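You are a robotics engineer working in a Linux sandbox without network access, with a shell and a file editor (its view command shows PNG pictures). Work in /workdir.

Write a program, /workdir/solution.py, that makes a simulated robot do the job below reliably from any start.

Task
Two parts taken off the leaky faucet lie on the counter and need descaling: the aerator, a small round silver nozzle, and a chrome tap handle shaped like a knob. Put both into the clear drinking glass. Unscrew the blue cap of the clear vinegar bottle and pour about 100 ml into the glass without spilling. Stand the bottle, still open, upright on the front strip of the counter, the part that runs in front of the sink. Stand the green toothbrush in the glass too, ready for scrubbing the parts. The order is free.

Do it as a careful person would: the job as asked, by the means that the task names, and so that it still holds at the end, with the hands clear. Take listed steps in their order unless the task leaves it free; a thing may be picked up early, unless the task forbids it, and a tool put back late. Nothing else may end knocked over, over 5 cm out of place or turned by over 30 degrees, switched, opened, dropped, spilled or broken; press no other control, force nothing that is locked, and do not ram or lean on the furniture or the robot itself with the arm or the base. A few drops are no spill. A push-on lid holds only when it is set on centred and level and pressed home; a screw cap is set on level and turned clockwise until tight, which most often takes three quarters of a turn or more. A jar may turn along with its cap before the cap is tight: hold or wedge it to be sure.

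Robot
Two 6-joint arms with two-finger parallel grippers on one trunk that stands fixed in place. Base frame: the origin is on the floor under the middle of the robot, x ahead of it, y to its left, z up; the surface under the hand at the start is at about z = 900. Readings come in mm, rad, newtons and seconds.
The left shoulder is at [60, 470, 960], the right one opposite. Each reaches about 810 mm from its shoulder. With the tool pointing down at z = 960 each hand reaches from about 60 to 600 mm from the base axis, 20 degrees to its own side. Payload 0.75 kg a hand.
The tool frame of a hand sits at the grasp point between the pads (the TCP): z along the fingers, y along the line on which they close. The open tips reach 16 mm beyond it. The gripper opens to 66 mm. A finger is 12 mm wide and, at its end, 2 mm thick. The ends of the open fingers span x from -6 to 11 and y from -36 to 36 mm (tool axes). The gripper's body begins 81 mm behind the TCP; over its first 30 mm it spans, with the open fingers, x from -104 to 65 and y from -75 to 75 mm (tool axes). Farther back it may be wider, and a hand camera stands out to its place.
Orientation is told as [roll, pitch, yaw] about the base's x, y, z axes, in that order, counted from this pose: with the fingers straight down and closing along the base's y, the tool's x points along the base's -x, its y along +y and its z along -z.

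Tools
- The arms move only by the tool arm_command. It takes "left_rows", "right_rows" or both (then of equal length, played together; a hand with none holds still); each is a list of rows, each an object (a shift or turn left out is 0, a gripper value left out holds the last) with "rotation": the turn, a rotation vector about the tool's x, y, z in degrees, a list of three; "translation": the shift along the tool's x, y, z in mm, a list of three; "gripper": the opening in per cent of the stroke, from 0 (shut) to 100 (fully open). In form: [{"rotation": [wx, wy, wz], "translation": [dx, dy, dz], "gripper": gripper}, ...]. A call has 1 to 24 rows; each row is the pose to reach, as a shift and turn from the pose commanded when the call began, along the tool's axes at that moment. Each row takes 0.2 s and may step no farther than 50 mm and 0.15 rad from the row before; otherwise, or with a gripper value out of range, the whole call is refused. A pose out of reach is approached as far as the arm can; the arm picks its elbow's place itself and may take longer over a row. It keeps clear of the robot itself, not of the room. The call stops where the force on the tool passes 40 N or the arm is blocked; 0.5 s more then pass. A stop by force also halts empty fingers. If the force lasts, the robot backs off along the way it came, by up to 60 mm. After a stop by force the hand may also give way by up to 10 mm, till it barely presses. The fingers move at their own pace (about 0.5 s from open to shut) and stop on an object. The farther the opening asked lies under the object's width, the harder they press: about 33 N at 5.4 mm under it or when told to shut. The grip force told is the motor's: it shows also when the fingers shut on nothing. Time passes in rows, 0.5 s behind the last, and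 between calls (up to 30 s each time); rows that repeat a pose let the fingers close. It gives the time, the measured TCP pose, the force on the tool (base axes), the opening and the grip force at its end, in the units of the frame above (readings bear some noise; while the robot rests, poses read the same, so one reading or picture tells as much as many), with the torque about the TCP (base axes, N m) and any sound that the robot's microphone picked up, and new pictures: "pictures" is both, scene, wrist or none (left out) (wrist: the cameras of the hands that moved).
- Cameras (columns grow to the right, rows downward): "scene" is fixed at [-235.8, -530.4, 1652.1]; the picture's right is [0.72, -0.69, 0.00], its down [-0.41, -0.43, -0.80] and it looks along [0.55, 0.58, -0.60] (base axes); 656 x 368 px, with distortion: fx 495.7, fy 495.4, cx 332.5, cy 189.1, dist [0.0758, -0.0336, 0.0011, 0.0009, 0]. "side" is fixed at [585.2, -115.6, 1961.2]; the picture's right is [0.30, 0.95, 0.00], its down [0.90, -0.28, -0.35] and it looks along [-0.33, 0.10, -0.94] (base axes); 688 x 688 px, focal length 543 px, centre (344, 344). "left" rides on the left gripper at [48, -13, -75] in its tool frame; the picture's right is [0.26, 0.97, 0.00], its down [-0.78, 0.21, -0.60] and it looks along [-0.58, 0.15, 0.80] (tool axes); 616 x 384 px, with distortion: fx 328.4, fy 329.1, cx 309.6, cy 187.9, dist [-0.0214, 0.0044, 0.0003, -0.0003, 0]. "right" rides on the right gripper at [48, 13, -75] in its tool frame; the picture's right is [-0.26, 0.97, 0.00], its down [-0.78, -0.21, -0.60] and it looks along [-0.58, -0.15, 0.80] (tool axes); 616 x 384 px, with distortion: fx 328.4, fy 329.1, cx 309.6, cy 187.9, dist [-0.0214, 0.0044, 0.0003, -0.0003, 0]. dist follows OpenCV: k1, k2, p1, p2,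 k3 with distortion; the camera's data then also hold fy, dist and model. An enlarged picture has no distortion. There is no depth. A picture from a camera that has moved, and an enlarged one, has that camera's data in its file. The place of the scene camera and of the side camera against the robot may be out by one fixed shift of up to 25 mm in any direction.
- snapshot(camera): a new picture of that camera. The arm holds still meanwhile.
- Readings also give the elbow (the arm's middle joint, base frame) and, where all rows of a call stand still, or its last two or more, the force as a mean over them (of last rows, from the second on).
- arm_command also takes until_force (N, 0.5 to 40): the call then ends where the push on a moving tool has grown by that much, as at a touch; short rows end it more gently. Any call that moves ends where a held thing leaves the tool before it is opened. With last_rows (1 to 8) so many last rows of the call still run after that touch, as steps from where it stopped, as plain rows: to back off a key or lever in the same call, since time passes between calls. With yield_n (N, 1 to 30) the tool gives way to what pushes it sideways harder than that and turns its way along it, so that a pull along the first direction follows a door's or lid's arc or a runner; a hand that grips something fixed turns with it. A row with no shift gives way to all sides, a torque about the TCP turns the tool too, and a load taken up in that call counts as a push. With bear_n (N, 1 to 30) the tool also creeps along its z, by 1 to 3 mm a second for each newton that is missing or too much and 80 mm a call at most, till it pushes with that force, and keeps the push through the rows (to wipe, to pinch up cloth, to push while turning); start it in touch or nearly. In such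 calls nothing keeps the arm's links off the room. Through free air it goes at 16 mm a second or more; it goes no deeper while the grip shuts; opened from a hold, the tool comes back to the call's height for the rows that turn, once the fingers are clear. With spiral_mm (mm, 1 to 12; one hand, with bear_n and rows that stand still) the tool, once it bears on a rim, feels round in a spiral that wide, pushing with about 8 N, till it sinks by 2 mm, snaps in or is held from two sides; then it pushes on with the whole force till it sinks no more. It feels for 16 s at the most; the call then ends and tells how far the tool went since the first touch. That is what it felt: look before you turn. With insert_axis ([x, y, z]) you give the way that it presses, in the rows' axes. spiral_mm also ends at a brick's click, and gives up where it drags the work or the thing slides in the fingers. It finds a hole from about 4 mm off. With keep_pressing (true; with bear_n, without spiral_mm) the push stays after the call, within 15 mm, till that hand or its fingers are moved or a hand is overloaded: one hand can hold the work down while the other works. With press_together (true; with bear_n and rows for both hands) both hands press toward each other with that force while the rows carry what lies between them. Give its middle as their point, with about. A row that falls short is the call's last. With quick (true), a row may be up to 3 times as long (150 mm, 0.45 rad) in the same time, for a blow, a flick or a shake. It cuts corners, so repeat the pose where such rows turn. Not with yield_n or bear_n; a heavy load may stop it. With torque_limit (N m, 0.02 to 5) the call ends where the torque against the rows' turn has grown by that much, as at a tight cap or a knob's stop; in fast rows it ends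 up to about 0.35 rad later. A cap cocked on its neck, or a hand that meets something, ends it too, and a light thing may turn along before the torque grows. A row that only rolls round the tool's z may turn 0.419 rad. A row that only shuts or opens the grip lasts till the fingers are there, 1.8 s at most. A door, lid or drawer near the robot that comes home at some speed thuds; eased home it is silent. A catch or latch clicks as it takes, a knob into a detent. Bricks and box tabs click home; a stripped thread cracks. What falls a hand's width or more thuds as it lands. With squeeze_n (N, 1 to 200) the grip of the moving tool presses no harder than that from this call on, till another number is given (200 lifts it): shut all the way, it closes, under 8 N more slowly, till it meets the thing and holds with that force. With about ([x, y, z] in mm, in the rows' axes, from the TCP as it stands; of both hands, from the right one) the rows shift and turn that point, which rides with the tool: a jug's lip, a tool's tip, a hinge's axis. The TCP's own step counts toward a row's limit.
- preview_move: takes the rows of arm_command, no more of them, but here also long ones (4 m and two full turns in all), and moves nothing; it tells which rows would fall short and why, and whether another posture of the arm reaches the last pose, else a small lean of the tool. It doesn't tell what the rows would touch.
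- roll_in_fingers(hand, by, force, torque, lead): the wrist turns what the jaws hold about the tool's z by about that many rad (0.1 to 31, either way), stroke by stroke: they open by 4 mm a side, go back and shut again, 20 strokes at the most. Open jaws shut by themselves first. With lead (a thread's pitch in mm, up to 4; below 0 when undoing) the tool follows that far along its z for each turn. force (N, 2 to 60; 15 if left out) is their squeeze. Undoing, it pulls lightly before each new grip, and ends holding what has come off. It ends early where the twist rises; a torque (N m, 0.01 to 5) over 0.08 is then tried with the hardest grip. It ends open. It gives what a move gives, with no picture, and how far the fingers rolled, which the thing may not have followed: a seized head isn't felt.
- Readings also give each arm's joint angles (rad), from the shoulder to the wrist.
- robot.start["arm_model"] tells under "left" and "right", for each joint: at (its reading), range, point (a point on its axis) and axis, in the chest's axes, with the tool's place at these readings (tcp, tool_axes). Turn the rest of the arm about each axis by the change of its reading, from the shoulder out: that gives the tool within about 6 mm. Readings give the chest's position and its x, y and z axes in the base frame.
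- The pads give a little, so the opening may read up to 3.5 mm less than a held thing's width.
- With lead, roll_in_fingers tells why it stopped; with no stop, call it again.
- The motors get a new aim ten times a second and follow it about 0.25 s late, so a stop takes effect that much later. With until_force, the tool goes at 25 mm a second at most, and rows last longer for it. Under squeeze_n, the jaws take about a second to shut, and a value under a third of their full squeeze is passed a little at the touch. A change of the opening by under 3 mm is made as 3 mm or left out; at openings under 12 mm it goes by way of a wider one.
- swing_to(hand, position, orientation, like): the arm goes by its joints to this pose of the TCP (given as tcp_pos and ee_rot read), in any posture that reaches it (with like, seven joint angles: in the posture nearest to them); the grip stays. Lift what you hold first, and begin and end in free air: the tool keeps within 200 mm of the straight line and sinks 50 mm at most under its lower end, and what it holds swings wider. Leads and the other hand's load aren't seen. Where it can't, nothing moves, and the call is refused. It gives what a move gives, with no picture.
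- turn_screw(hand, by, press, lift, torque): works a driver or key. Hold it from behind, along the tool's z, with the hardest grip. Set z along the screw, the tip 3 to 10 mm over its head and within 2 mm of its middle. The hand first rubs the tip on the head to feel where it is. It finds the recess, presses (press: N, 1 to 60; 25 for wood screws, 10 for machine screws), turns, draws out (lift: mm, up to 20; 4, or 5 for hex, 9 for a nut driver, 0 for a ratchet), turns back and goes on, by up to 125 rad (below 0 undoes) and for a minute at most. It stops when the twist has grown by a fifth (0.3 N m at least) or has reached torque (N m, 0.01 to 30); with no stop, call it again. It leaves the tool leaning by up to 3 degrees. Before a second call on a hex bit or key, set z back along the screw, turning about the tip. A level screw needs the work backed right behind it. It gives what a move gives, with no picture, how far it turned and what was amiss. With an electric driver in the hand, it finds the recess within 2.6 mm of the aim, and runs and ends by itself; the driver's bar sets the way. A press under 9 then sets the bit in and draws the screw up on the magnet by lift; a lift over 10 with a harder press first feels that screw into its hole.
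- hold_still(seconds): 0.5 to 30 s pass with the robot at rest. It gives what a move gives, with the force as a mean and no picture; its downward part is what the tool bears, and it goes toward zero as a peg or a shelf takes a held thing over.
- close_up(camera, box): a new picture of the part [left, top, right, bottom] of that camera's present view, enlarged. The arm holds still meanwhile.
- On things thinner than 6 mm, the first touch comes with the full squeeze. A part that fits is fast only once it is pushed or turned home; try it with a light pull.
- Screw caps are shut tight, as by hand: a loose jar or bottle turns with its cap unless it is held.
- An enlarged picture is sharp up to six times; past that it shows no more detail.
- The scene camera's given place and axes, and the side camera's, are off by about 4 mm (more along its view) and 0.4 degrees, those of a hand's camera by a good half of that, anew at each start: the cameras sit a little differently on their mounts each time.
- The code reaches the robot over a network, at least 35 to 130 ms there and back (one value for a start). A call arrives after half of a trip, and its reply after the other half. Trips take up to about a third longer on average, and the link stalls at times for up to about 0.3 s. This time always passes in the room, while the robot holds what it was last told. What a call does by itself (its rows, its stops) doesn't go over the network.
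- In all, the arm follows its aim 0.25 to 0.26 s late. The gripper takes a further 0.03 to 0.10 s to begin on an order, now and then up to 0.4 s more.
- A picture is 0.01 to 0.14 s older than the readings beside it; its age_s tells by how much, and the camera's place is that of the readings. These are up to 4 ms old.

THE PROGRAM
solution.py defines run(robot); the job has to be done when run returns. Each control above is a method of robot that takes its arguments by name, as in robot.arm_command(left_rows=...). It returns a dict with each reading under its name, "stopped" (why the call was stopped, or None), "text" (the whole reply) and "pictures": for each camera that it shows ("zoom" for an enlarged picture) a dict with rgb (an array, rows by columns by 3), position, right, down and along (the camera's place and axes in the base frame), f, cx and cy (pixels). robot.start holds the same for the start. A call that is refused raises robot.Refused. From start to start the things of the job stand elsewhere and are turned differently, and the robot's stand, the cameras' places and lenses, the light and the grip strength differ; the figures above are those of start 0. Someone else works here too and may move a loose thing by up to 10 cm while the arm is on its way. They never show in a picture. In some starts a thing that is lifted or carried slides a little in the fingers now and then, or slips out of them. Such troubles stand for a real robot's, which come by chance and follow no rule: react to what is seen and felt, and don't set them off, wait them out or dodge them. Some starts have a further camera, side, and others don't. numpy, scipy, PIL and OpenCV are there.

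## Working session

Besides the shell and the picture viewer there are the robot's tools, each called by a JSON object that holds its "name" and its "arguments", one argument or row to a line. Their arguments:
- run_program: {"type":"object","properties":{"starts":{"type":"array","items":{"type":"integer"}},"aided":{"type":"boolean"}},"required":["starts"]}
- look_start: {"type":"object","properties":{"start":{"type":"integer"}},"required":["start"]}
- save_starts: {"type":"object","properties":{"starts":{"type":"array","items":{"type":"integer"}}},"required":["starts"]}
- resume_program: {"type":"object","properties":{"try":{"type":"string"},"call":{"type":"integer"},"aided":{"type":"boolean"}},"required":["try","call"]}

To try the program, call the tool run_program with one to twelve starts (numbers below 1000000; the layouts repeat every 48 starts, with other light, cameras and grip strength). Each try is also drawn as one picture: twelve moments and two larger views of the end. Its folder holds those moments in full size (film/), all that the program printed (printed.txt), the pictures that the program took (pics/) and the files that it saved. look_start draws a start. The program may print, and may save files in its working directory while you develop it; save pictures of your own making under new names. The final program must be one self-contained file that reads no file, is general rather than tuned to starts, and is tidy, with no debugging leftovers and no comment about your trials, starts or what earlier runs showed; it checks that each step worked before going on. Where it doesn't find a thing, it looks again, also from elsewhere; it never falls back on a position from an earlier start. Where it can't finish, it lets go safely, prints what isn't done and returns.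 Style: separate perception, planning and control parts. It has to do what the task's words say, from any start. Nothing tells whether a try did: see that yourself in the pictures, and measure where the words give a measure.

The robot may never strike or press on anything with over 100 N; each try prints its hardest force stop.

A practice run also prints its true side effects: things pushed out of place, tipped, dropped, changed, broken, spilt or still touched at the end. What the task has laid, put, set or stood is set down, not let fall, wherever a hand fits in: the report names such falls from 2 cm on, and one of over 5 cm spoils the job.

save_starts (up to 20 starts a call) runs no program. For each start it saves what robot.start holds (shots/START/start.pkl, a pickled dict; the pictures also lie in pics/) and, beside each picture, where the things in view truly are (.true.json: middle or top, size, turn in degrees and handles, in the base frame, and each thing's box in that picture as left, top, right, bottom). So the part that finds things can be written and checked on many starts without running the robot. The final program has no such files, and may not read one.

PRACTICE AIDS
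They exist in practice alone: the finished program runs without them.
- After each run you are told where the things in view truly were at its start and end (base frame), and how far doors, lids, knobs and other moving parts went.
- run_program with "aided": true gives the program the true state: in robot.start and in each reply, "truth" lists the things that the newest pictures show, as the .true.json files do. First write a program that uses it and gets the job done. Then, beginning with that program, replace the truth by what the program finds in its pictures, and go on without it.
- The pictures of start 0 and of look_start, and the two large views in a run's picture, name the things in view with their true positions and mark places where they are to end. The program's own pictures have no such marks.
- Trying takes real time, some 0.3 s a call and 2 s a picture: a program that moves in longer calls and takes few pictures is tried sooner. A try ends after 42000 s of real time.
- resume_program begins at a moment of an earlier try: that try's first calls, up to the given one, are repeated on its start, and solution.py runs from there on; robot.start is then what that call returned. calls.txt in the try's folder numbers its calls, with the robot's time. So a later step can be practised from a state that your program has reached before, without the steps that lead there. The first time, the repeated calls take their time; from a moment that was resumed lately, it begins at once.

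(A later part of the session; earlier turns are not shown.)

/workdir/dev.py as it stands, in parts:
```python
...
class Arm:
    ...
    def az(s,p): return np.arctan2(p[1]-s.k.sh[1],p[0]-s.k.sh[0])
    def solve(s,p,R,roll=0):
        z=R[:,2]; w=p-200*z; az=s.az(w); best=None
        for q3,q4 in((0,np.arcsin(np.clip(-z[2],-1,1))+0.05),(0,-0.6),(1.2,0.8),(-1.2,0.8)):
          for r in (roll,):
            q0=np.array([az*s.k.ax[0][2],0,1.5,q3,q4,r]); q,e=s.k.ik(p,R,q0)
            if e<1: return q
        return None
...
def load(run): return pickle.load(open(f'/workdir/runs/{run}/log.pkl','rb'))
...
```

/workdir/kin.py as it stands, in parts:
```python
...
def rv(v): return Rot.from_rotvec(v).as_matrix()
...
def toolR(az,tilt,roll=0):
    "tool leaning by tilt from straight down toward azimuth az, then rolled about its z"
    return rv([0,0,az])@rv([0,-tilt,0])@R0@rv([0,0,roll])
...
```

View /workdir/v/a.png

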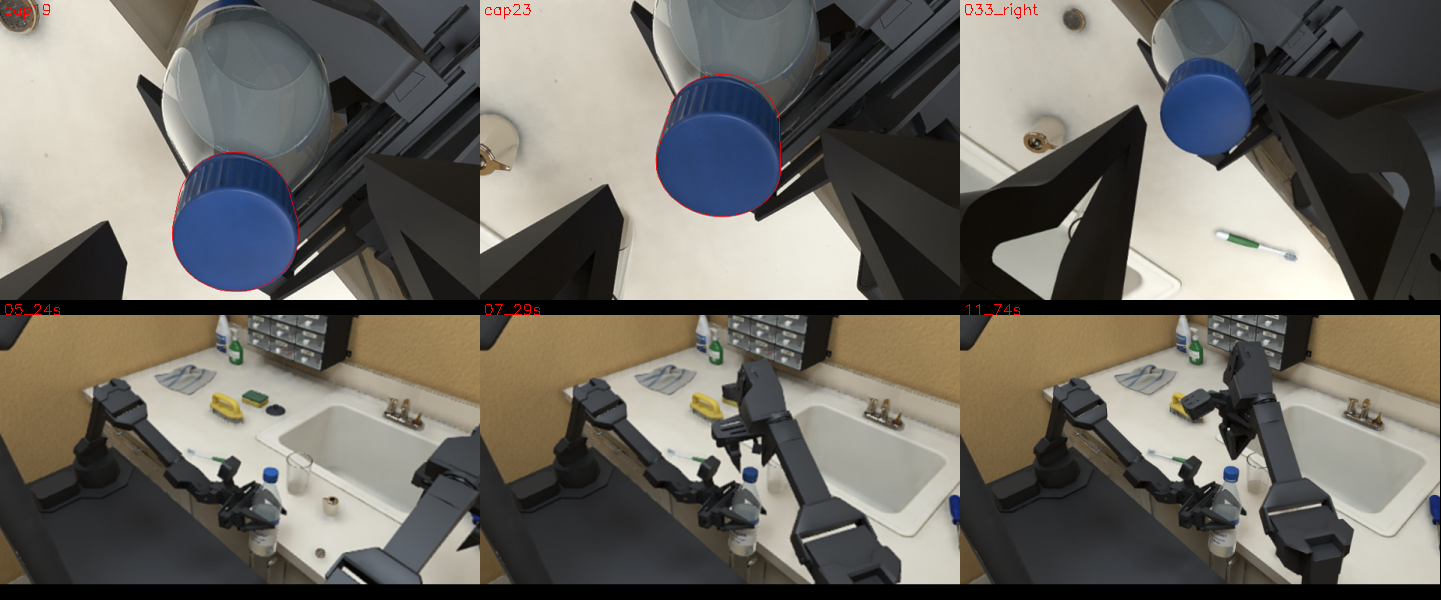

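```bash
cd /workdir; cat > st.py <<'E'
from dev import *
st=pickle.load(open('shots/0/start.pkl','rb'))
class G: last=st
L=Arm(G,'left',st); R=Arm(G,'right',st)
def align(a,b):
    v=np.cross(a,b); return rv(v/max(1e-9,np.linalg.norm(v))*np.arctan2(np.linalg.norm(v),a@b))
for x,y,z in((200,-100,1045),(200,-50,1045),(230,-100,1045),(280,-120,1045),(200,-130,1045)):
  for lean in(0,12,20):
    p=np.array([x,y,z],float); a=R.az(p); n=np.array([-np.cos(a)*np.sin(np.radians(lean)),-np.sin(a)*np.sin(np.radians(lean)),np.cos(np.radians(lean))]); M=align(np.array([0,0,1.]),n)
    o=[]
    for yaw in(0,20,35):
        RL=M@toolR(L.az(p)+np.radians(yaw),np.pi/2); q=L.solve(p+RL[:,2]*14,RL); o.append(None if q is None else np.degrees(q[2:]).round())
    o2=[]
    for h in(100,160):
        q=R.solve(p+n*h,M@toolR(a,0)); o2.append(None if q is None else np.degrees(q[[2,4]]).round())
    print(x,y,lean,'L',*o,'R',*o2)
E
python3 st.py
```

```text
200 -100 0 L [106.  -0. -36.  -0.] [102.  44. -44. -35.] [ 94.  66. -56. -51.] R [ 60. 110.] None
200 -100 12 L [103.   2. -21.  -9.] [ 100. -124.   36.  124.] [  93. -108.   53.  112.] R [79. 93.] [ 64. 105.]
200 -100 20 L [100.  13. -10. -24.] [  98. -113.   33.  107.] [  91. -104.   52.  100.] R [90. 82.] [79. 93.]
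200 -50 0 L [118.  -0. -40.  -0.] [114.  42. -48. -32.] [106.  64. -59. -47.] R [ 40. 116.] None
200 -50 12 L [115.   2. -24.  -9.] [ 112. -127.   39.  129.] [ 105. -110.   56.  117.] R [67. 95.] [ 50. 108.]
200 -50 20 L [112.  10. -14. -21.] [ 110. -117.   36.  113.] [ 104. -106.   54.  106.] R [80. 82.] [69. 94.]
230 -100 0 L [104.  -0. -35.  -0.] [100.  45. -43. -36.] [ 92.  66. -55. -52.] R [ 56. 111.] None
230 -100 12 L [102.   2. -21. -10.] [  98. -126.   37.  125.] [  91. -110.   53.  112.] R [76. 93.] [ 61. 106.]
230 -100 20 L [ 99.  12. -12. -24.] [  97. -117.   34.  110.] [  90. -107.   52.  102.] R [87. 82.] [77. 93.]
280 -120 0 L [ 95.  -0. -31.  -0.] [ 90.  47. -40. -40.] [  81. -111.   52.  123.] R [ 54. 112.] None
280 -120 12 L [ 93.   2. -20. -12.] [  89. -127.   36.  123.] [  81. -111.   52.  110.] R [74. 93.] [ 60. 106.]
280 -120 20 L [ 91.  10. -13. -26.] [  88. -121.   35.  110.] [  81. -110.   52.  102.] R [86. 82.] [75. 93.]
200 -130 0 L [ 98.  -0. -33.  -0.] [ 94.  46. -41. -38.] [ 85.  68. -53. -55.] R [ 68. 108.] [ 47. 123.]
200 -130 12 L [ 96.   3. -18. -10.] [  92. -122.   34.  121.] [  84. -106.   51.  108.] R [84. 92.] [ 71. 104.]
200 -130 20 L [ 93.  17.  -8. -28.] [  90. -110.   32.  103.] [  83. -102.   50.   97.] R [95. 82.] [84. 93.]
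```

```bash
cd /workdir; ls; cat kin.py; cat dev.py; cat dev2.py
```

```text
__pycache__
dev.py
dev2.py
exp1.py
fit0.py
grid.py
ja.py
kin.py
layouts.pkl
mont.py
pics
plot.py
reach.py
runs
shots
solution.py
st.py
start0
summ.py
summ2.py
v
import numpy as np
from scipy.spatial.transform import Rotation as Rot
R0=np.diag([-1.,1,-1])
def rv(v): return Rot.from_rotvec(v).as_matrix()
def tov(R): return Rot.from_matrix(R).as_rotvec()
def rpy2R(a): return Rot.from_euler('xyz',a).as_matrix()@R0
def R2rpy(R):
    import warnings
    with warnings.catch_warnings():
        warnings.simplefilter('ignore')
        return Rot.from_matrix(R@R0).as_euler('xyz')
def unit(v): v=np.asarray(v,float); return v/np.linalg.norm(v)
def toolR(az,tilt,roll=0):
    "tool leaning by tilt from straight down toward azimuth az, then rolled about its z"
    return rv([0,0,az])@rv([0,-tilt,0])@R0@rv([0,0,roll])
J=[0,1,3,4,5,6]
class Kin:
    def __init__(s,start,side):
        m=start['arm_model'][side]; c=np.array(start['chest position'])
        s.at=np.array(m['at'])[J]; s.rng=np.array(m['range'])[J]
        s.pt=np.array(m['point'])[J]+c; s.ax=np.array([unit(a) for a in np.array(m['axis'])[J]])
        s.p=np.array(m['tcp'])+c; s.R=Rot.from_matrix(np.array(m['tool_axes']).T).as_matrix()
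        s.sh=s.pt[1]
    def chain(s,q):
        Rs=Rot.from_rotvec(s.ax*(np.asarray(q)-s.at)[:,None]).as_matrix()
        R=np.eye(3); t=np.zeros(3); P=[];A=[]
        for i in range(6):
            P.append(R@s.pt[i]+t); A.append(R@s.ax[i])
            t=t+R@(s.pt[i]-Rs[i]@s.pt[i]); R=R@Rs[i]
        return R@s.p+t,R@s.R,np.array(P),np.array(A)
    def fk(s,q): return s.chain(q)[:2]
    def ik(s,p,R,q0,it=60):
        q=np.array(q0,float)
        for k in range(it):
            pp,RR,P,A=s.chain(q)
            e=np.r_[p-pp,200*tov(R@RR.T)]
            if np.linalg.norm(e)<0.05: break
            Jm=np.vstack([np.cross(A,pp-P).T,200*A.T])
            dq=Jm.T@np.linalg.solve(Jm@Jm.T+25*np.eye(6),e)
            q=np.clip(q+dq*min(1,0.4/np.abs(dq).max()),s.rng[:,0],s.rng[:,1])
        return q,np.linalg.norm(e)
import numpy as np, pickle, json
from kin import *
np.set_printoptions(precision=1,suppress=True,linewidth=160)
from scipy.spatial.transform import Slerp
class Rig:
    def __init__(s,robot):
        s.robot=robot; s.last=dict(robot.start); s.log=[]; s.npic=0
        st=robot.start if 'arm_model' in robot.start else pickle.load(open('/workdir/shots/0/start.pkl','rb'))
        s.arm={h:Arm(s,h,st) for h in('left','right')}
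        s.truth={}; s.note('start',robot.start)
    def note(s,tag,r):
        for t in r.get('truth',[]) or []: s.truth[t['name']]=t
        s.last.update({k:v for k,v in r.items() if k!='pictures'})
        e={k:v for k,v in s.last.items() if k not in('pictures','text','arm_model')}; e['tag']=tag; e['truth']=r.get('truth')
        e['pictures']={c:{k:v for k,v in p.items()} for c,p in (r.get('pictures') or {}).items()}
        s.log.append(e); return r
    def call(s,name,tag=None,**k): return s.note(tag or name,getattr(s.robot,name)(**k))
    def zoom(s,cam,box,tag=None): return s.call('close_up',tag or 'zoom:'+cam,camera=cam,box=[float(b) for b in box])['pictures']['zoom']
    def snap(s,cam,tag=None): return s.call('snapshot',tag or 'snap:'+cam,camera=cam)['pictures'][cam]
    def save(s): pickle.dump(s.log,open('log.pkl','wb'))
    def T(s,n): return np.array(s.truth[n]['centre'])
class Arm:
    def __init__(s,rig,h,st):
        s.rig=rig; s.h=h; s.k=Kin(st,h); s.cp,s.cR=s.pose()
    def pose(s): return np.array(s.rig.last[s.h+'_tcp_pos']),rpy2R(s.rig.last[s.h+'_ee_rot'])
    def q(s): return np.array(s.rig.last[s.h+'_joint angles'])[J]
    def force(s): return np.array(s.rig.last[s.h+'_wrist_force'])
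    def width(s): return s.rig.last[s.h+'_grip_width']
    def az(s,p): return np.arctan2(p[1]-s.k.sh[1],p[0]-s.k.sh[0])
    def solve(s,p,R,roll=0):
        z=R[:,2]; w=p-200*z; az=s.az(w); best=None
        for q3,q4 in((0,np.arcsin(np.clip(-z[2],-1,1))+0.05),(0,-0.6),(1.2,0.8),(-1.2,0.8)):
          for r in (roll,):
            q0=np.array([az*s.k.ax[0][2],0,1.5,q3,q4,r]); q,e=s.k.ik(p,R,q0)
            if e<1: return q
        return None
    def swing(s,p,R,q=None):
        k={}
        if q is None: q=s.solve(p,R)
        if q is not None: k['like']=[float(x) for x in np.insert(q,2,0)]
        r=s.rig.call('swing_to',hand=s.h,position=[float(x) for x in p],orientation=[float(x) for x in R2rpy(R)],**k)
        s.cp,s.cR=np.array(p,float),R; s.rep('swing',r); return r
    def rep(s,t,r):
        p,R=s.pose()
        print(s.h,t,'t=%.1f'%r['clock'],'p',p,'err',p-s.cp,np.degrees(tov(R@s.cR.T)),'F',s.force(),'M',s.rig.last[s.h+'_moment'],'w',s.width(),s.rig.last[s.h+'_gripper_force'],'STOP '+str(r['stopped']) if r['stopped'] else '', r.get('sound',''))
    def rows(s,poses,grip=None,**k):
        rows=[]
        for p,R in poses:
            row={'translation':[float(x) for x in s.cR.T@(p-s.cp)],'rotation':[float(x) for x in np.degrees(tov(s.cR.T@R))]}
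            if grip is not None: row['gripper']=float(np.clip(grip/66*100,0,100))
            rows.append(row)
        r=s.rig.call('arm_command',**{s.h+'_rows':rows},**k)
        s.cp,s.cR=poses[-1]; s.rep('rows',r)
        if r['stopped']: s.cp,s.cR=s.pose()
        return r
    def move(s,p=None,R=None,step=30,rstep=0.12,grip=None,hold=0,**k):
        p=s.cp if p is None else np.array(p,float); R=s.cR if R is None else R
        v=tov(R@s.cR.T); n=max(1,int(np.ceil(max(np.linalg.norm(p-s.cp)/step,np.linalg.norm(v)/rstep))))
        P=[(s.cp+(p-s.cp)*i/n,rv(v*i/n)@s.cR) for i in range(1,n+1)]; P+=[P[-1]]*hold
        for i in range(0,len(P),24):
            r=s.rows(P[i:i+24],grip,**k)
            if r['stopped']: break
        return r
    def grip(s,w,**k): return s.move(grip=w,hold=2,**k)
    def settle(s,p,n=2):
        for i in range(n):
            e=np.array(p)-s.pose()[0]
            if np.linalg.norm(e)<1.5: break
            s.move(s.cp+e)
def proj(pic,X):
    d=np.atleast_2d(X)-pic['position']; z=d@pic['along']; x=d@pic['right']/z; y=d@pic['down']/z
    if 'dist' in pic:
        k1,k2,p1,p2,k3=pic['dist']; r=x*x+y*y; c=1+k1*r+k2*r*r+k3*r**3
        x,y=x*c+2*p1*x*y+p2*(r+2*x*x),y*c+p1*(r+2*y*y)+2*p2*x*y
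    u=np.c_[pic['f']*x+pic['cx'],pic.get('fy',pic['f'])*y+pic['cy']]
    return u if np.ndim(X)>1 else u[0]
def boxat(pic,X,half):
    u=proj(pic,X); r=half*pic['f']/np.linalg.norm(X-pic['position']); H,W=pic['rgb'].shape[:2]
    return [max(0,u[0]-r),max(0,u[1]-r),min(W,u[0]+r),min(H,u[1]+r)]
def ray(pic,u):
    u=np.atleast_2d(np.array(u,float)); x=(u[:,0]-pic['cx'])/pic['f']; y=(u[:,1]-pic['cy'])/pic.get('fy',pic['f'])
    if 'dist' in pic:
        import cv2
        n=cv2.undistortPoints(np.c_[x,y][:,None],np.eye(3),np.array(pic['dist'],float))[:,0]; x,y=n.T
    return x[:,None]*pic['right']+y[:,None]*pic['down']+pic['along']
def hit(pic,u,p0,n=(0,0,1)):
    d=ray(pic,u); n=np.array(n,float); return pic['position']+d*(((np.array(p0)-pic['position'])@n)/(d@n))[:,None]
def load(run): return pickle.load(open(f'/workdir/runs/{run}/log.pkl','rb'))
def circle(c,r,n=48):
    a=np.arange(n)*2*np.pi/n; return np.array(c,float)+r*np.c_[np.cos(a),np.sin(a),0*a]
def draw(im,pic,X,col=(0,0,255),closed=True):
    import cv2
    if ((X-pic['position'])@pic['along']).min()<5: return
    cv2.polylines(im,[np.round(proj(pic,X)*16).astype(np.int32)],closed,col,1,cv2.LINE_AA,4)
def bgr(pic): return pic['rgb'][...,::-1].copy()
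LAY=pickle.load(open('/workdir/layouts.pkl','rb'))
def elevation(pic,c,ylim,zlim,s=5,grid=10):
    import cv2
    c=np.array(c,float); d=c-pic['position']; d[2]=0; d=unit(d); e=np.array([d[1],-d[0],0])
    ys=np.arange(ylim[0],ylim[1],1/s); zs=np.arange(zlim[1],zlim[0],-1/s); Y,Z=np.meshgrid(ys,zs)
    X=np.array([c[0],c[1],0])+Y.reshape(-1,1)*e+Z.reshape(-1,1)*[0,0,1]
    u=proj(pic,X).reshape(*Y.shape,2).astype(np.float32); im=cv2.remap(bgr(pic),u[...,0],u[...,1],cv2.INTER_CUBIC)
    if grid:
        for y in range(int(np.ceil(ylim[0]/grid))*grid,int(ylim[1]),grid):
            for z in range(int(np.ceil(zlim[0]/grid))*grid,int(zlim[1]),grid):
                cv2.circle(im,(int((y-ylim[0])*s),int((zlim[1]-z)*s)),1,(0,0,255),-1)
                if y==np.ceil(ylim[0]/grid)*grid: cv2.putText(im,str(z),(0,int((zlim[1]-z)*s)+4),0,.4,(0,0,255))
            cv2.putText(im,str(y),(int((y-ylim[0])*s)-8,10),0,.35,(0,0,255))
    return im
from dev import *
import builtins
LOG=open('log.txt','a')
def say(*a): builtins.print(*a,file=LOG,flush=True)
class Arm2(Arm):
    def __init__(s,rig,h,st):
        super().__init__(rig,h,st); s.aim=s.q(); s.load=0; s.goal=s.q(); s.dir=np.zeros(6); s.gp,s.gR=s.pose()
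    def rep(s,t,r):
        p,R=s.pose()
        say(s.h,t,'t=%.1f'%r['clock'],'p',p,'err',p-s.gp,np.degrees(tov(R@s.gR.T)),'dq',np.degrees(s.q()-s.goal).round(2).tolist(),'F',s.force(),'M',s.rig.last[s.h+'_moment'],'w',s.width(),s.rig.last[s.h+'_gripper_force'],'STOP '+str(r['stopped']) if r['stopped'] else '', r.get('sound',''))
    def model(s,q):
        p,R,P,A=s.k.chain(q)
        lever=lambda c:np.cross(c-P,[0,0,-9.81e-3])*A@np.ones(3)
        G=lever((P[1]+P[2])/2)*[0,.8,0,0,0,0]+lever((P[2]+P[4])/2)*[0,.8,.8,0,0,0]+lever(P[4]+R[:,2]*100)*[0,.9,.9,.9,.9,0]+lever(p)*s.load
        sag=np.array([0,.114,0,0,0,0])+G*[0,.169,.11,.455,.255,0]
        fr=np.array([.22,.527,0,.25,.27,.25])+abs(G)*[0,.088,.11,0,0,0]
        return np.radians(sag),np.radians(fr)
    def send(s,aims,grip=None,**k):
        p0,R0_=s.k.fk(s.aim); full=[]; prev=s.aim; pp,pR=p0,R0_
        for a in aims:
            p,R=s.k.fk(a); n=int(max(np.linalg.norm(p-pp)/45,np.linalg.norm(tov(R@pR.T))/.14))+1
            full+=[prev+(a-prev)*i/n for i in range(1,n+1)]; prev=a; pp,pR=p,R
        for i in range(0,len(full),24):
            p0,R0_=s.k.fk(s.aim); rows=[]
            for a in full[i:i+24]:
                p,R=s.k.fk(a); row={'translation':(R0_.T@(p-p0)).tolist(),'rotation':np.degrees(tov(R0_.T@R)).tolist()}
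                if grip is not None: row['gripper']=float(np.clip(grip/66*100,0,100))
                rows.append(row)
            r=s.rig.call('arm_command',**{s.h+'_rows':rows},**k); s.aim=a; s.rep('rows',r)
            s.rig.log[-1].update(hand=s.h,aim=a,goal=s.goal)
            if r['stopped']: s.aim=s.q(); break
        return r
    def follow(s,path,grip=None,hold=0,**k):
        q=s.q(); sag,fr=s.model(q); play=np.clip((s.aim-q+sag)/fr,-1,1); aims=[]
        for qn in path:
            play=np.clip(play+(qn-q)/np.radians(.1),-1,1); sag,fr=s.model(qn); aims.append(qn-sag+fr*play); q=qn
        s.goal=q; s.gp,s.gR=s.k.fk(q)
        return s.send(aims+[aims[-1]]*hold,grip,**k)
    def line(s,p=None,R=None,step=25,rstep=.09,**k):
        p=s.gp if p is None else np.array(p,float); R=s.gR if R is None else R
        q=s.q(); p0,R0_=s.k.fk(q); v=tov(R@R0_.T); n=max(1,int(np.ceil(max(np.linalg.norm(p-p0)/step,np.linalg.norm(v)/rstep)))); path=[]
        for i in range(1,n+1):
            q,e=s.k.ik(p0+(p-p0)*i/n,rv(v*i/n)@R0_,q); assert e<1,('unreachable',p); path.append(q)
        return s.follow(path,**k)
    def trim(s,n=2,tol=1.):
        for i in range(n):
            e=s.goal-s.q()
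            if np.linalg.norm(s.gp-s.pose()[0])<tol and abs(e).max()<np.radians(.4): break
            sag,fr=s.model(s.goal); lead=s.aim-s.q()+sag
            need=abs(e)>np.radians([.07,.07,.07,.2,.15,.2])
            new=np.where(np.sign(e)*lead>.8*fr,lead,np.sign(e)*.8*fr)
            s.send([np.where(need,s.goal-sag+new,s.aim)]*2)
    def swing(s,p,R,q=None):
        if q is None: q=s.solve(p,R)
        assert q is not None,('unreachable',p)
        sag,fr=s.model(q); a=q-sag+fr*np.clip((q-s.q())/np.radians(.5),-1,1); pa,Ra=s.k.fk(a)
        r=s.rig.call('swing_to',hand=s.h,position=pa.tolist(),orientation=R2rpy(Ra).tolist(),like=np.insert(a,2,0).tolist())
        s.aim=a; s.goal=q; s.gp,s.gR=np.array(p,float),R; s.rep('swing',r); s.rig.log[-1].update(hand=s.h,aim=a,goal=q); return r
    def grip(s,w,n=1,**k): return s.send([s.aim]*n,w,**k)
    def look(s,cam,at,roll=0):
        "place the camera at cam, looking at at"
        v=unit(np.array(at)-cam); az=np.arctan2(v[1],v[0]); el=np.arcsin(-v[2])
        R=rv(v*roll)@toolR(az,np.pi/2-el-0.45); s.swing(cam-R@[48,0,-75],R)
def rig(robot):
    g=Rig(robot); st=robot.start if 'arm_model' in robot.start else pickle.load(open('/workdir/shots/0/start.pkl','rb'))
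    g.arm={h:Arm2(g,h,st) for h in('left','right')}; return g,g.arm['left'],g.arm['right']
```

```bash
cd /workdir; cat fit0.py; cat exp1.py; cat solution.py; cat plot.py; cat grid.py; cat mont.py; cat st.py
```

```text
from dev import *
import cv2
from scipy.optimize import least_squares
from scipy import ndimage as ndi
def blue(rgb):
    f=rgb.astype(np.float32); return (f[...,2]-f[...,0])/(f[...,2]+f[...,0]+20)
def frame(n):
    n=unit(n); a=unit(np.cross(n,[1,0.3,0.1])); return a,np.cross(n,a),n
ANG=np.arange(72)*2*np.pi/72; DIRS=np.c_[np.cos(ANG),np.sin(ANG)]
def hull(pic,c,n,rings):
    a,b,n=frame(n); t=np.arange(180)*np.pi/90; o=np.cos(t)[:,None]*a+np.sin(t)[:,None]*b
    U=np.vstack([proj(pic,c+h*n+r*o) for r,h in rings]); return U
def fit_cap(pic,c0,n0=(0,0,1),rings=((15,0),(16,-1),(16,-20.5)),tilt=0.06,dbg=None):
    B=cv2.GaussianBlur(blue(pic['rgb']),(0,0),1); lab,k=ndi.label(B>.14); u0=proj(pic,c0); R=16*pic['f']/((c0-pic['position'])@pic['along'])
    best=None
    for i,sl in enumerate(ndi.find_objects(lab)):
        m=lab==i+1
        if m.sum()>R*R*.8:
            cen=np.argwhere(m).mean(0)[::-1]; d=np.linalg.norm(cen-u0)
            if best is None or d<best[0]: best=(d,cen)
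    if best is None: return None
    n0=unit(n0); mid=c0-8*n0; c=pic['position']+ray(pic,best[1])[0]*((mid-pic['position'])@pic['along'])+8*n0
    a,b,_=frame(n0); x=np.r_[c,0,0]
    for reach in(.45,.25,.1,.05):
        U=hull(pic,x[:3],n0+x[3]*a+x[4]*b,rings); H=cv2.convexHull(U.astype(np.float32))[:,0]; H=np.vstack([H,H[:1]])
        L=np.r_[0,np.cumsum(np.linalg.norm(np.diff(H,axis=0),axis=1))]; s=np.linspace(0,L[-1],121)[:-1]
        at=lambda s:np.c_[np.interp(s%L[-1],L,H[:,0]),np.interp(s%L[-1],L,H[:,1])]
        P=at(s); T=at(s+1)-at(s-1); N=np.c_[T[:,1],-T[:,0]]; N/=np.linalg.norm(N,axis=1)[:,None]; N*=np.sign(((P-P.mean(0))*N).sum(1))[:,None]
        t=np.linspace(-1,1,41)*max(4,reach*R); S=P[:,None]+t[None,:,None]*N[:,None]
        pr=cv2.remap(B,S[...,0].astype(np.float32),S[...,1].astype(np.float32),cv2.INTER_LINEAR,borderMode=cv2.BORDER_REPLICATE)
        g=-ndi.gaussian_filter1d(pr,1.5,axis=1,order=1); j=g.argmax(1); ok=(pr.max(1)-pr.min(1)>.2)&(j>0)&(j<40)
        Q=(P+t[j][:,None]*N)[ok]; N=N[ok]
        f=lambda x:np.r_[((hull(pic,x[:3],n0+x[3]*a+x[4]*b,rings)@N.T).max(0)-(Q*N).sum(1))/max(1,R*.01),x[3:]/tilt*3]
        r=least_squares(f,x,loss='cauchy',f_scale=max(1,reach*10),diff_step=None,x_scale=[1,1,1,.02,.02],max_nfev=15); x=r.x
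    if dbg is not None:
        im=bgr(pic); cv2.polylines(im,[cv2.convexHull(hull(pic,x[:3],n0+x[3]*a+x[4]*b,rings).astype(np.int32))],True,(0,0,255)); cv2.imwrite(dbg,im)
    return x[:3],unit(n0+x[3]*a+x[4]*b),(abs(r.fun[:-2])<1.5).sum()/120
def wristpic(g,A):
    p0=g.log[0]['pictures'].get(A.h) or None
    st=pickle.load(open('/workdir/shots/0/start.pkl','rb')); p0=st['pictures'][A.h]; R0_=rpy2R(st[A.h+'_ee_rot']); t0=np.array(st[A.h+'_tcp_pos'])
    p,R=A.pose(); M=R@R0_.T; pic=dict(p0); pic['position']=p+M@(p0['position']-t0)
    for k in('right','down','along'): pic[k]=M@p0[k]
    return pic
from dev2 import *; from fit0 import *
def align(a,b):
    v=np.cross(a,b); return rv(v/max(1e-9,np.linalg.norm(v))*np.arctan2(np.linalg.norm(v),a@b))
def tr(g,L,n='vinegar bottle'):
    g.snap('side'); t=g.truth[n]; p,Rr=L.pose(); say('   ',n,t['centre'],t['tilt'],t['yaw'],'in tool',(t['centre']-p)@Rr)
def take(g,L):
    b=g.T('vinegar bottle'); top=b*[1,1,0]+[0,0,1121]; az=L.az(b); Rg=toolR(az,np.pi/2); z=Rg[:,2]; n=np.array([0,0,1.])
    L.swing(top-z*110+[0,0,60],Rg)
    for back,h in((70,-30),(40,-30)):
        L.line(top-z*back+n*h,align(-Rg[:,0],n)@Rg,step=15)
        pic=g.zoom(L.h,boxat(wristpic(g,L),top-[0,0,10],45)); o=fit_cap(pic,top,tilt=.2); p,Rr=L.pose(); say('cap',o,'tool',(o[0]-p)@Rr,o[1]@Rr*57.3); 
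        Rn=align(-Rr[:,0],o[1])@Rr; top=p+Rn.T.T@(Rr.T@(o[0]-p)) if False else o[0]; top=p+Rr@Rn.T@(o[0]-p); Rg=Rn@Rr.T@Rg if False else Rn; n=-Rg[:,0]; top=p+Rg@(Rn.T@(o[0]-p))*0+Rr@(Rn.T@(o[0]-p)); n0=n; n=-Rg[:,0]
        off=Rn.T@(o[0]-p); top=p+toolR(az,np.pi/2)@off
        break
    L.line(top+z*12+[0,0,-35],Rg,step=15)
    L.line(top+z*12+[0,0,-101],step=6); tr(g,L)
    L.grip(0,3); tr(g,L); L.load=0.38
    L.line(L.gp+[0,0,30],step=10); tr(g,L); return Rg,az
def uncap(g,L,R,Rg,az):
    p=np.array([200,-185,1045.]); R1=rv([0,0,L.az(p)-az])@Rg
    L.line(np.array([225,60,1050.]),rv([0,0,L.az([225,60])-az])@Rg); L.line(p,R1); L.trim(); tr(g,L)
    top=p-R1[:,2]*14+[0,0,101]; Rc=toolR(R.az(top),0)
    R.grip(50); R.swing(top+[0,0,55],Rc); n=np.array([0,0,1.])
    for h in(30,22):
        pic=g.zoom(R.h,boxat(wristpic(g,R),top-[0,0,5],40)); o=fit_cap(pic,top,tilt=.2,dbg=f'cap{len(g.log)}.png'); p,Rr=R.pose(); say('cap',o,'tool',(o[0]-p)@Rr,o[1]@Rr*57.3)
        top,n,_=o; Rc=align(-Rr[:,2],n)@Rr; R.line(top+n*h-Rc[:,0]*2,Rc,step=10); R.trim()
    R.line(top+n*2-Rc[:,0]*2,step=6); g.snap('right')
    tr(g,R,'vinegar bottle cap')
    for i in range(3):
        r=g.call('roll_in_fingers',hand='right',by=-8,force=33,torque=2,lead=-3); say(r['text']); tr(g,R,'vinegar bottle cap'); tr(g,L)
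        if R.width()<33: break
import sys; sys.path.insert(0,'/workdir')
from exp1 import *
def run(robot):
    g,L,R=rig(robot)
    try:
        Rg,az=take(g,L); uncap(g,L,R,Rg,az)
        R.aim=R.q(); R.line(R.pose()[0]+[0,0,30],R.pose()[1],step=5); tr(g,R,'vinegar bottle cap'); g.snap('right')
        g.zoom('scene',boxat(robot.start['pictures']['scene'],L.gp+[0,0,60],130))
    finally: g.save()
import cv2,numpy as np
def panel(series,title='',W=480,H=300,line=False):
    im=np.full((H,W,3),255,np.uint8); X=np.concatenate([np.asarray(s[0],float) for s in series]); Y=np.concatenate([np.asarray(s[1],float) for s in series])
    ok=np.isfinite(X)&np.isfinite(Y); x0,x1,y0,y1=X[ok].min(),X[ok].max()+1e-9,Y[ok].min(),Y[ok].max()+1e-9
    f=lambda x,y:(int(50+(x-x0)/(x1-x0)*(W-60)),int(H-20-(y-y0)/(y1-y0)*(H-40)))
    for t in np.linspace(0,1,5):
        y=y0+t*(y1-y0); cv2.line(im,f(x0,y),f(x1,y),(225,225,225)); cv2.putText(im,'%.4g'%y,(0,f(x0,y)[1]),0,.35,(0,0,0))
        x=x0+t*(x1-x0); cv2.line(im,f(x,y0),f(x,y1),(225,225,225)); cv2.putText(im,'%.4g'%x,(f(x,y0)[0]-20,H-5),0,.35,(0,0,0))
    C=[(0,0,220),(220,0,0),(0,150,0),(0,140,255),(180,0,180),(160,160,0),(0,0,0),(120,120,120)]
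    for i,(x,y) in enumerate(series):
        P=[f(a,b) for a,b in zip(x,y) if np.isfinite(a) and np.isfinite(b)]
        for p in P: cv2.circle(im,p,2,C[i%8],-1)
        if line and P: cv2.polylines(im,[np.array(P)],False,C[i%8])
    cv2.putText(im,title,(60,14),0,.5,(0,0,0)); return im
def show(ps,n,out='v/a.png'):
    ps=list(ps)
    while len(ps)%n: ps.append(ps[0]*0)
    cv2.imwrite(out,np.vstack([np.hstack(ps[i:i+n]) for i in range(0,len(ps),n)]))
import sys,cv2,numpy as np
# grid.py out ncols height files...
out=sys.argv[1]; n=int(sys.argv[2]); H=int(sys.argv[3]); ims=[]
for f in sys.argv[4:]:
    im=cv2.imread(f); s=H/im.shape[0]; im=cv2.resize(im,None,fx=s,fy=s,interpolation=cv2.INTER_AREA if s<1 else cv2.INTER_CUBIC)
    cv2.putText(im,f.split('/')[-1][:-4],(3,14),0,0.5,(0,0,255),1); ims.append(im[:H])
rows=[np.hstack(ims[i:i+n]) for i in range(0,len(ims),n)]
W=max(r.shape[1] for r in rows)
cv2.imwrite(out,np.vstack([np.pad(r,((0,0),(0,W-r.shape[1]),(0,0))) for r in rows]))
import pickle,sys,cv2,numpy as np
cam=sys.argv[1]; ss=[int(x) for x in sys.argv[3:]]
ims=[]
for s in ss:
    d=pickle.load(open(f'shots/{s}/start.pkl','rb'))
    if cam not in d['pictures']: continue
    im=d['pictures'][cam]['rgb'][...,::-1].copy()
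    cv2.putText(im,str(s),(5,25),0,0.9,(0,0,255),2); ims.append(im)
while len(ims)%3: ims.append(ims[0]*0)
cv2.imwrite(sys.argv[2],np.vstack([np.hstack(ims[i:i+3]) for i in range(0,len(ims),3)]))
from dev import *
st=pickle.load(open('shots/0/start.pkl','rb'))
class G: last=st
L=Arm(G,'left',st); R=Arm(G,'right',st)
def align(a,b):
    v=np.cross(a,b); return rv(v/max(1e-9,np.linalg.norm(v))*np.arctan2(np.linalg.norm(v),a@b))
for x,y,z in((200,-100,1045),(200,-50,1045),(230,-100,1045),(280,-120,1045),(200,-130,1045)):
  for lean in(0,12,20):
    p=np.array([x,y,z],float); a=R.az(p); n=np.array([-np.cos(a)*np.sin(np.radians(lean)),-np.sin(a)*np.sin(np.radians(lean)),np.cos(np.radians(lean))]); M=align(np.array([0,0,1.]),n)
    o=[]
    for yaw in(0,20,35):
        RL=M@toolR(L.az(p)+np.radians(yaw),np.pi/2); q=L.solve(p+RL[:,2]*14,RL); o.append(None if q is None else np.degrees(q[2:]).round())
    o2=[]
    for h in(100,160):
        q=R.solve(p+n*h,M@toolR(a,0)); o2.append(None if q is None else np.degrees(q[[2,4]]).round())
    print(x,y,lean,'L',*o,'R',*o2)
```

View /workdir/start0/pics/000_scene.png

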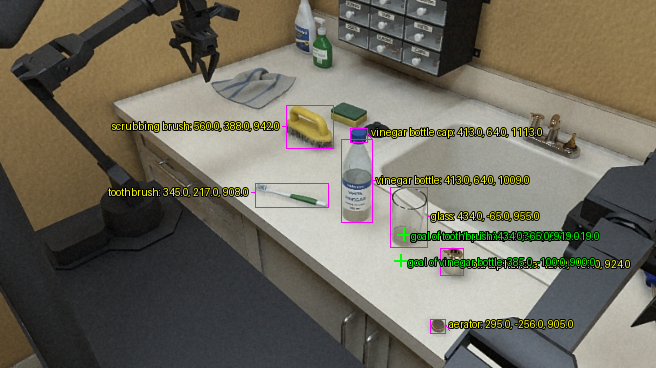

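View /workdir/start0/pics/000_side.png

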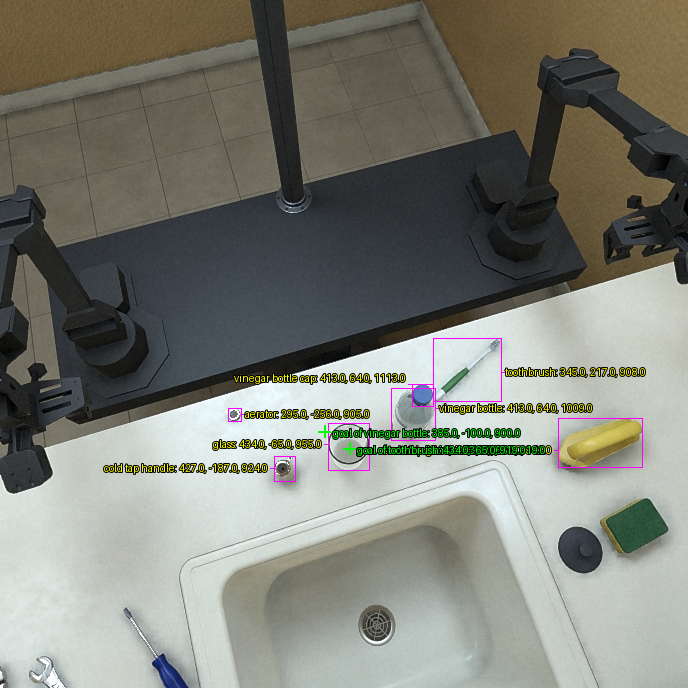

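```bash
cd /workdir; ls shots/0; python -c "
import json,glob
for f in glob.glob('shots/0/*side*.true.json')+glob.glob('shots/0/pics/*side*.true.json'):
    for t in json.load(open(f)) if isinstance(json.load(open(f)),list) else [json.load(open(f))]: print(t)
"; python -c "
import pickle
L=pickle.load(open('layouts.pkl','rb')); print(type(L)); print(L[0])
"; cat runs/013_start0/printed.txt | tail -30; cat runs/013_start0/calls.txt | tail -50; cat runs/013_start0/log.txt | tail -40
```

```text
pics
start.pkl
{'time_s': 0.0, 'things': [{'name': 'aerator', 'centre': [295.0, -256.0, 905.0], 'size': [25.0, 25.0, 10.0], 'yaw': 157.0, 'tilt': 0, 'foot_top_z': [900.0, 910.0], 'box': [228, 408, 241, 421]}, {'name': 'glass', 'centre': [434.0, -65.0, 955.0], 'size': [72.0, 70.0, 110.0], 'yaw': -43.0, 'tilt': 0, 'foot_top_z': [900.0, 1010.0], 'box': [328, 423, 369, 470]}, {'name': 'cold tap handle', 'centre': [427.0, -187.0, 924.0], 'size': [46.0, 38.0, 48.0], 'yaw': 129.0, 'tilt': 0, 'foot_top_z': [900.0, 948.0], 'box': [274, 456, 295, 481]}, {'name': 'vinegar bottle', 'centre': [413.0, 64.0, 1009.0], 'size': [66.0, 66.0, 218.0], 'yaw': -51.0, 'tilt': 0, 'foot_top_z': [900.0, 1118.0], 'box': [391, 388, 435, 440]}, {'name': 'counter front strip', 'top': [385.0, -100.0, 900.0], 'size': [2000.0, 260.0], 'yaw': -90.0}, {'name': 'toothbrush', 'centre': [345.0, 217.0, 908.0], 'size': [190.0, 15.0, 17.0], 'yaw': 114.0, 'tilt': 0, 'foot_top_z': [900.0, 917.0], 'handles': [[361.0, 182.0, 904.0]], 'box': [433, 338, 501, 401]}, {'name': 'scrubbing brush', 'centre': [560.0, 388.0, 942.0], 'size': [163.0, 63.0, 84.0], 'yaw': -87.0, 'tilt': 0, 'foot_top_z': [900.0, 984.0], 'handles': [[559.0, 398.0, 975.0]], 'box': [558, 418, 642, 467]}, {'name': 'vinegar bottle cap', 'centre': [413.0, 64.0, 1113.0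], 'size': [32.0, 32.0, 16.0], 'yaw': -51.0, 'tilt': 0, 'foot_top_z': [1105.0, 1121.0], 'box': [412, 384, 433, 406]}]}
<class 'dict'>
{'aerator': {'name': 'aerator', 'centre': [295.0, -256.0, 905.0], 'size': [25.0, 25.0, 10.0], 'yaw': 157.0, 'tilt': 0, 'foot_top_z': [900.0, 910.0]}, 'glass': {'name': 'glass', 'centre': [434.0, -65.0, 955.0], 'size': [72.0, 70.0, 110.0], 'yaw': -43.0, 'tilt': 0, 'foot_top_z': [900.0, 1010.0]}, 'cold tap handle': {'name': 'cold tap handle', 'centre': [427.0, -187.0, 924.0], 'size': [46.0, 38.0, 48.0], 'yaw': 129.0, 'tilt': 0, 'foot_top_z': [900.0, 948.0]}, 'vinegar bottle': {'name': 'vinegar bottle', 'centre': [413.0, 64.0, 1009.0], 'size': [66.0, 66.0, 218.0], 'yaw': -51.0, 'tilt': 0, 'foot_top_z': [900.0, 1118.0]}, 'counter front strip': {'name': 'counter front strip', 'top': [385.0, -100.0, 900.0], 'size': [2000.0, 260.0], 'yaw': -90.0}, 'toothbrush': {'name': 'toothbrush', 'centre': [345.0, 217.0, 908.0], 'size': [190.0, 15.0, 17.0], 'yaw': 114.0, 'tilt': 0, 'foot_top_z': [900.0, 917.0], 'handles': [[361.0, 182.0, 904.0]], 'box': [-5, -10, 113, 30]}, 'scrubbing brush': {'name': 'scrubbing brush', 'centre': [560.0, 388.0, 942.0], 'size': [163.0, 63.0, 84.0], 'yaw': -87.0, 'tilt': 0, 'foot_top_z': [900.0, 984.0], 'handles': [[559.0, 398.0, 975.0]], 'box': [147, 190, 277, 265]}, 'vinegar bottle cap': {'name': 'vinegar bottle cap', 'centre': [413.0, 64.0, 1113.0], 'size': [32.0, 32.0, 16.0], 'yaw': -51.0, 'tilt': 0, 'foot_top_z': [1105.0, 1121.0]}}
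Traceback (most recent call last):
  File "solution.py", line 7, in run
    R.aim=R.q(); R.line(R.pose()[0]+[0,0,30],R.pose()[1],step=5); tr(g,R,'vinegar bottle cap'); g.snap('right')
                 ~~~~~~^^^^^^^^^^^^^^^^^^^^^^^^^^^^^^^^^^^^^^^^^
  File "/workdir/dev2.py", line 43, in line
    q,e=s.k.ik(p0+(p-p0)*i/n,rv(v*i/n)@R0_,q); assert e<1,('unreachable',p); path.append(q)
                                                      ^^^
AssertionError: ('unreachable', array([ 214.3, -156.4, 1231.1]))
1 3.3 s swing_to
2 5.3 s arm_command
3 5.5 s close_up
4 7.7 s arm_command
5 10.7 s arm_command
6 10.9 s snapshot
7 13.0 s arm_command
8 13.2 s snapshot
9 14.7 s arm_command
10 14.8 s snapshot
11 17.3 s arm_command
12 20.0 s arm_command
13 21.1 s arm_command
14 22.1 s arm_command
15 22.3 s snapshot
16 23.5 s arm_command
17 25.7 s swing_to
18 25.8 s close_up
19 27.2 s arm_command
20 28.2 s arm_command
21 29.3 s arm_command
22 29.4 s close_up
23 30.9 s arm_command
24 31.9 s arm_command
25 33.0 s arm_command
26 34.5 s arm_command
27 34.6 s snapshot
28 34.8 s snapshot
29 71.3 s roll_in_fingers
30 71.4 s snapshot
31 71.6 s snapshot
32 74.0 s roll_in_fingers
33 74.2 s snapshot
34 74.4 s snapshot
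right_ee_rot: [0.07, -0.106, 2.791]
right_wrist_force: [-4.7, -7.2, -12.2]
right_moment: [0.33, -0.14, -0.04]
right_grip_width: 65.9
right_gripper_force: 0.1
right_joint angles: [1.059, 0.166, 0.0, 0.873, 0.113, 2.187, -1.674]
right_elbow: [113.0, -376.0, 1246.0]
chest position: [0.1, -0.0, 960.0]
chest axes: [[1.0, 0.0, 0.0], [0.0, 1.0, 0.0], [0.0, 0.0, 1.0]]
stopped: the force on the tool changed by as much as was asked; the commanded pose is now the measured one
fingers rolled: -2.618
strokes: 2
    vinegar bottle cap [212.0, -156.0, 1149.0] 9 66.0 in tool [ 2.9 -3.  51.7]
    vinegar bottle [196.0, -160.0, 1044.0] 9 -82.0 in tool [ -3.7  -2.1 -22.8]
clock: 74.0
left_tcp_pos: [202.5, -182.3, 1041.4]
left_ee_rot: [-1.993, -1.328, 0.642]
left_wrist_force: [-2.0, 0.3, -1.2]
left_mean force: [-0.49, 0.42, -0.96]
left_moment: [-0.34, -0.04, 0.06]
left_grip_width: 52.1
left_gripper_force: 30.6
left_joint angles: [1.363, 0.576, 0.0, 1.546, 0.037, -0.649, 0.19]
left_elbow: [104.0, 261.0, 1178.9]
right_tcp_pos: [214.3, -156.4, 1201.1]
right_ee_rot: [0.07, -0.109, 2.793]
right_wrist_force: [4.1, 7.6, 6.9]
right_mean force: [3.74, 7.37, 7.41]
right_moment: [-0.26, 0.15, 0.03]
right_grip_width: 0.0
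right_gripper_force: 26.1
right_joint angles: [1.059, 0.164, 0.0, 0.873, 0.115, 2.189, -1.674]
right_elbow: [113.0, -376.0, 1246.0]
chest position: [0.1, -0.0, 960.0]
chest axes: [[1.0, 0.0, 0.0], [0.0, 1.0, 0.0], [0.0, 0.0, 1.0]]
fingers rolled: 0.0
strokes: 0
stopped: the jaws are shut, and hold nothing
    vinegar bottle cap [212.0, -156.0, 1148.0] 9 66.0 in tool [ 3.5 -3.3 52.9]
    vinegar bottle [196.0, -160.0, 1044.0] 9 -82.0 in tool [ -4.5  -2.3 -22.8]
```

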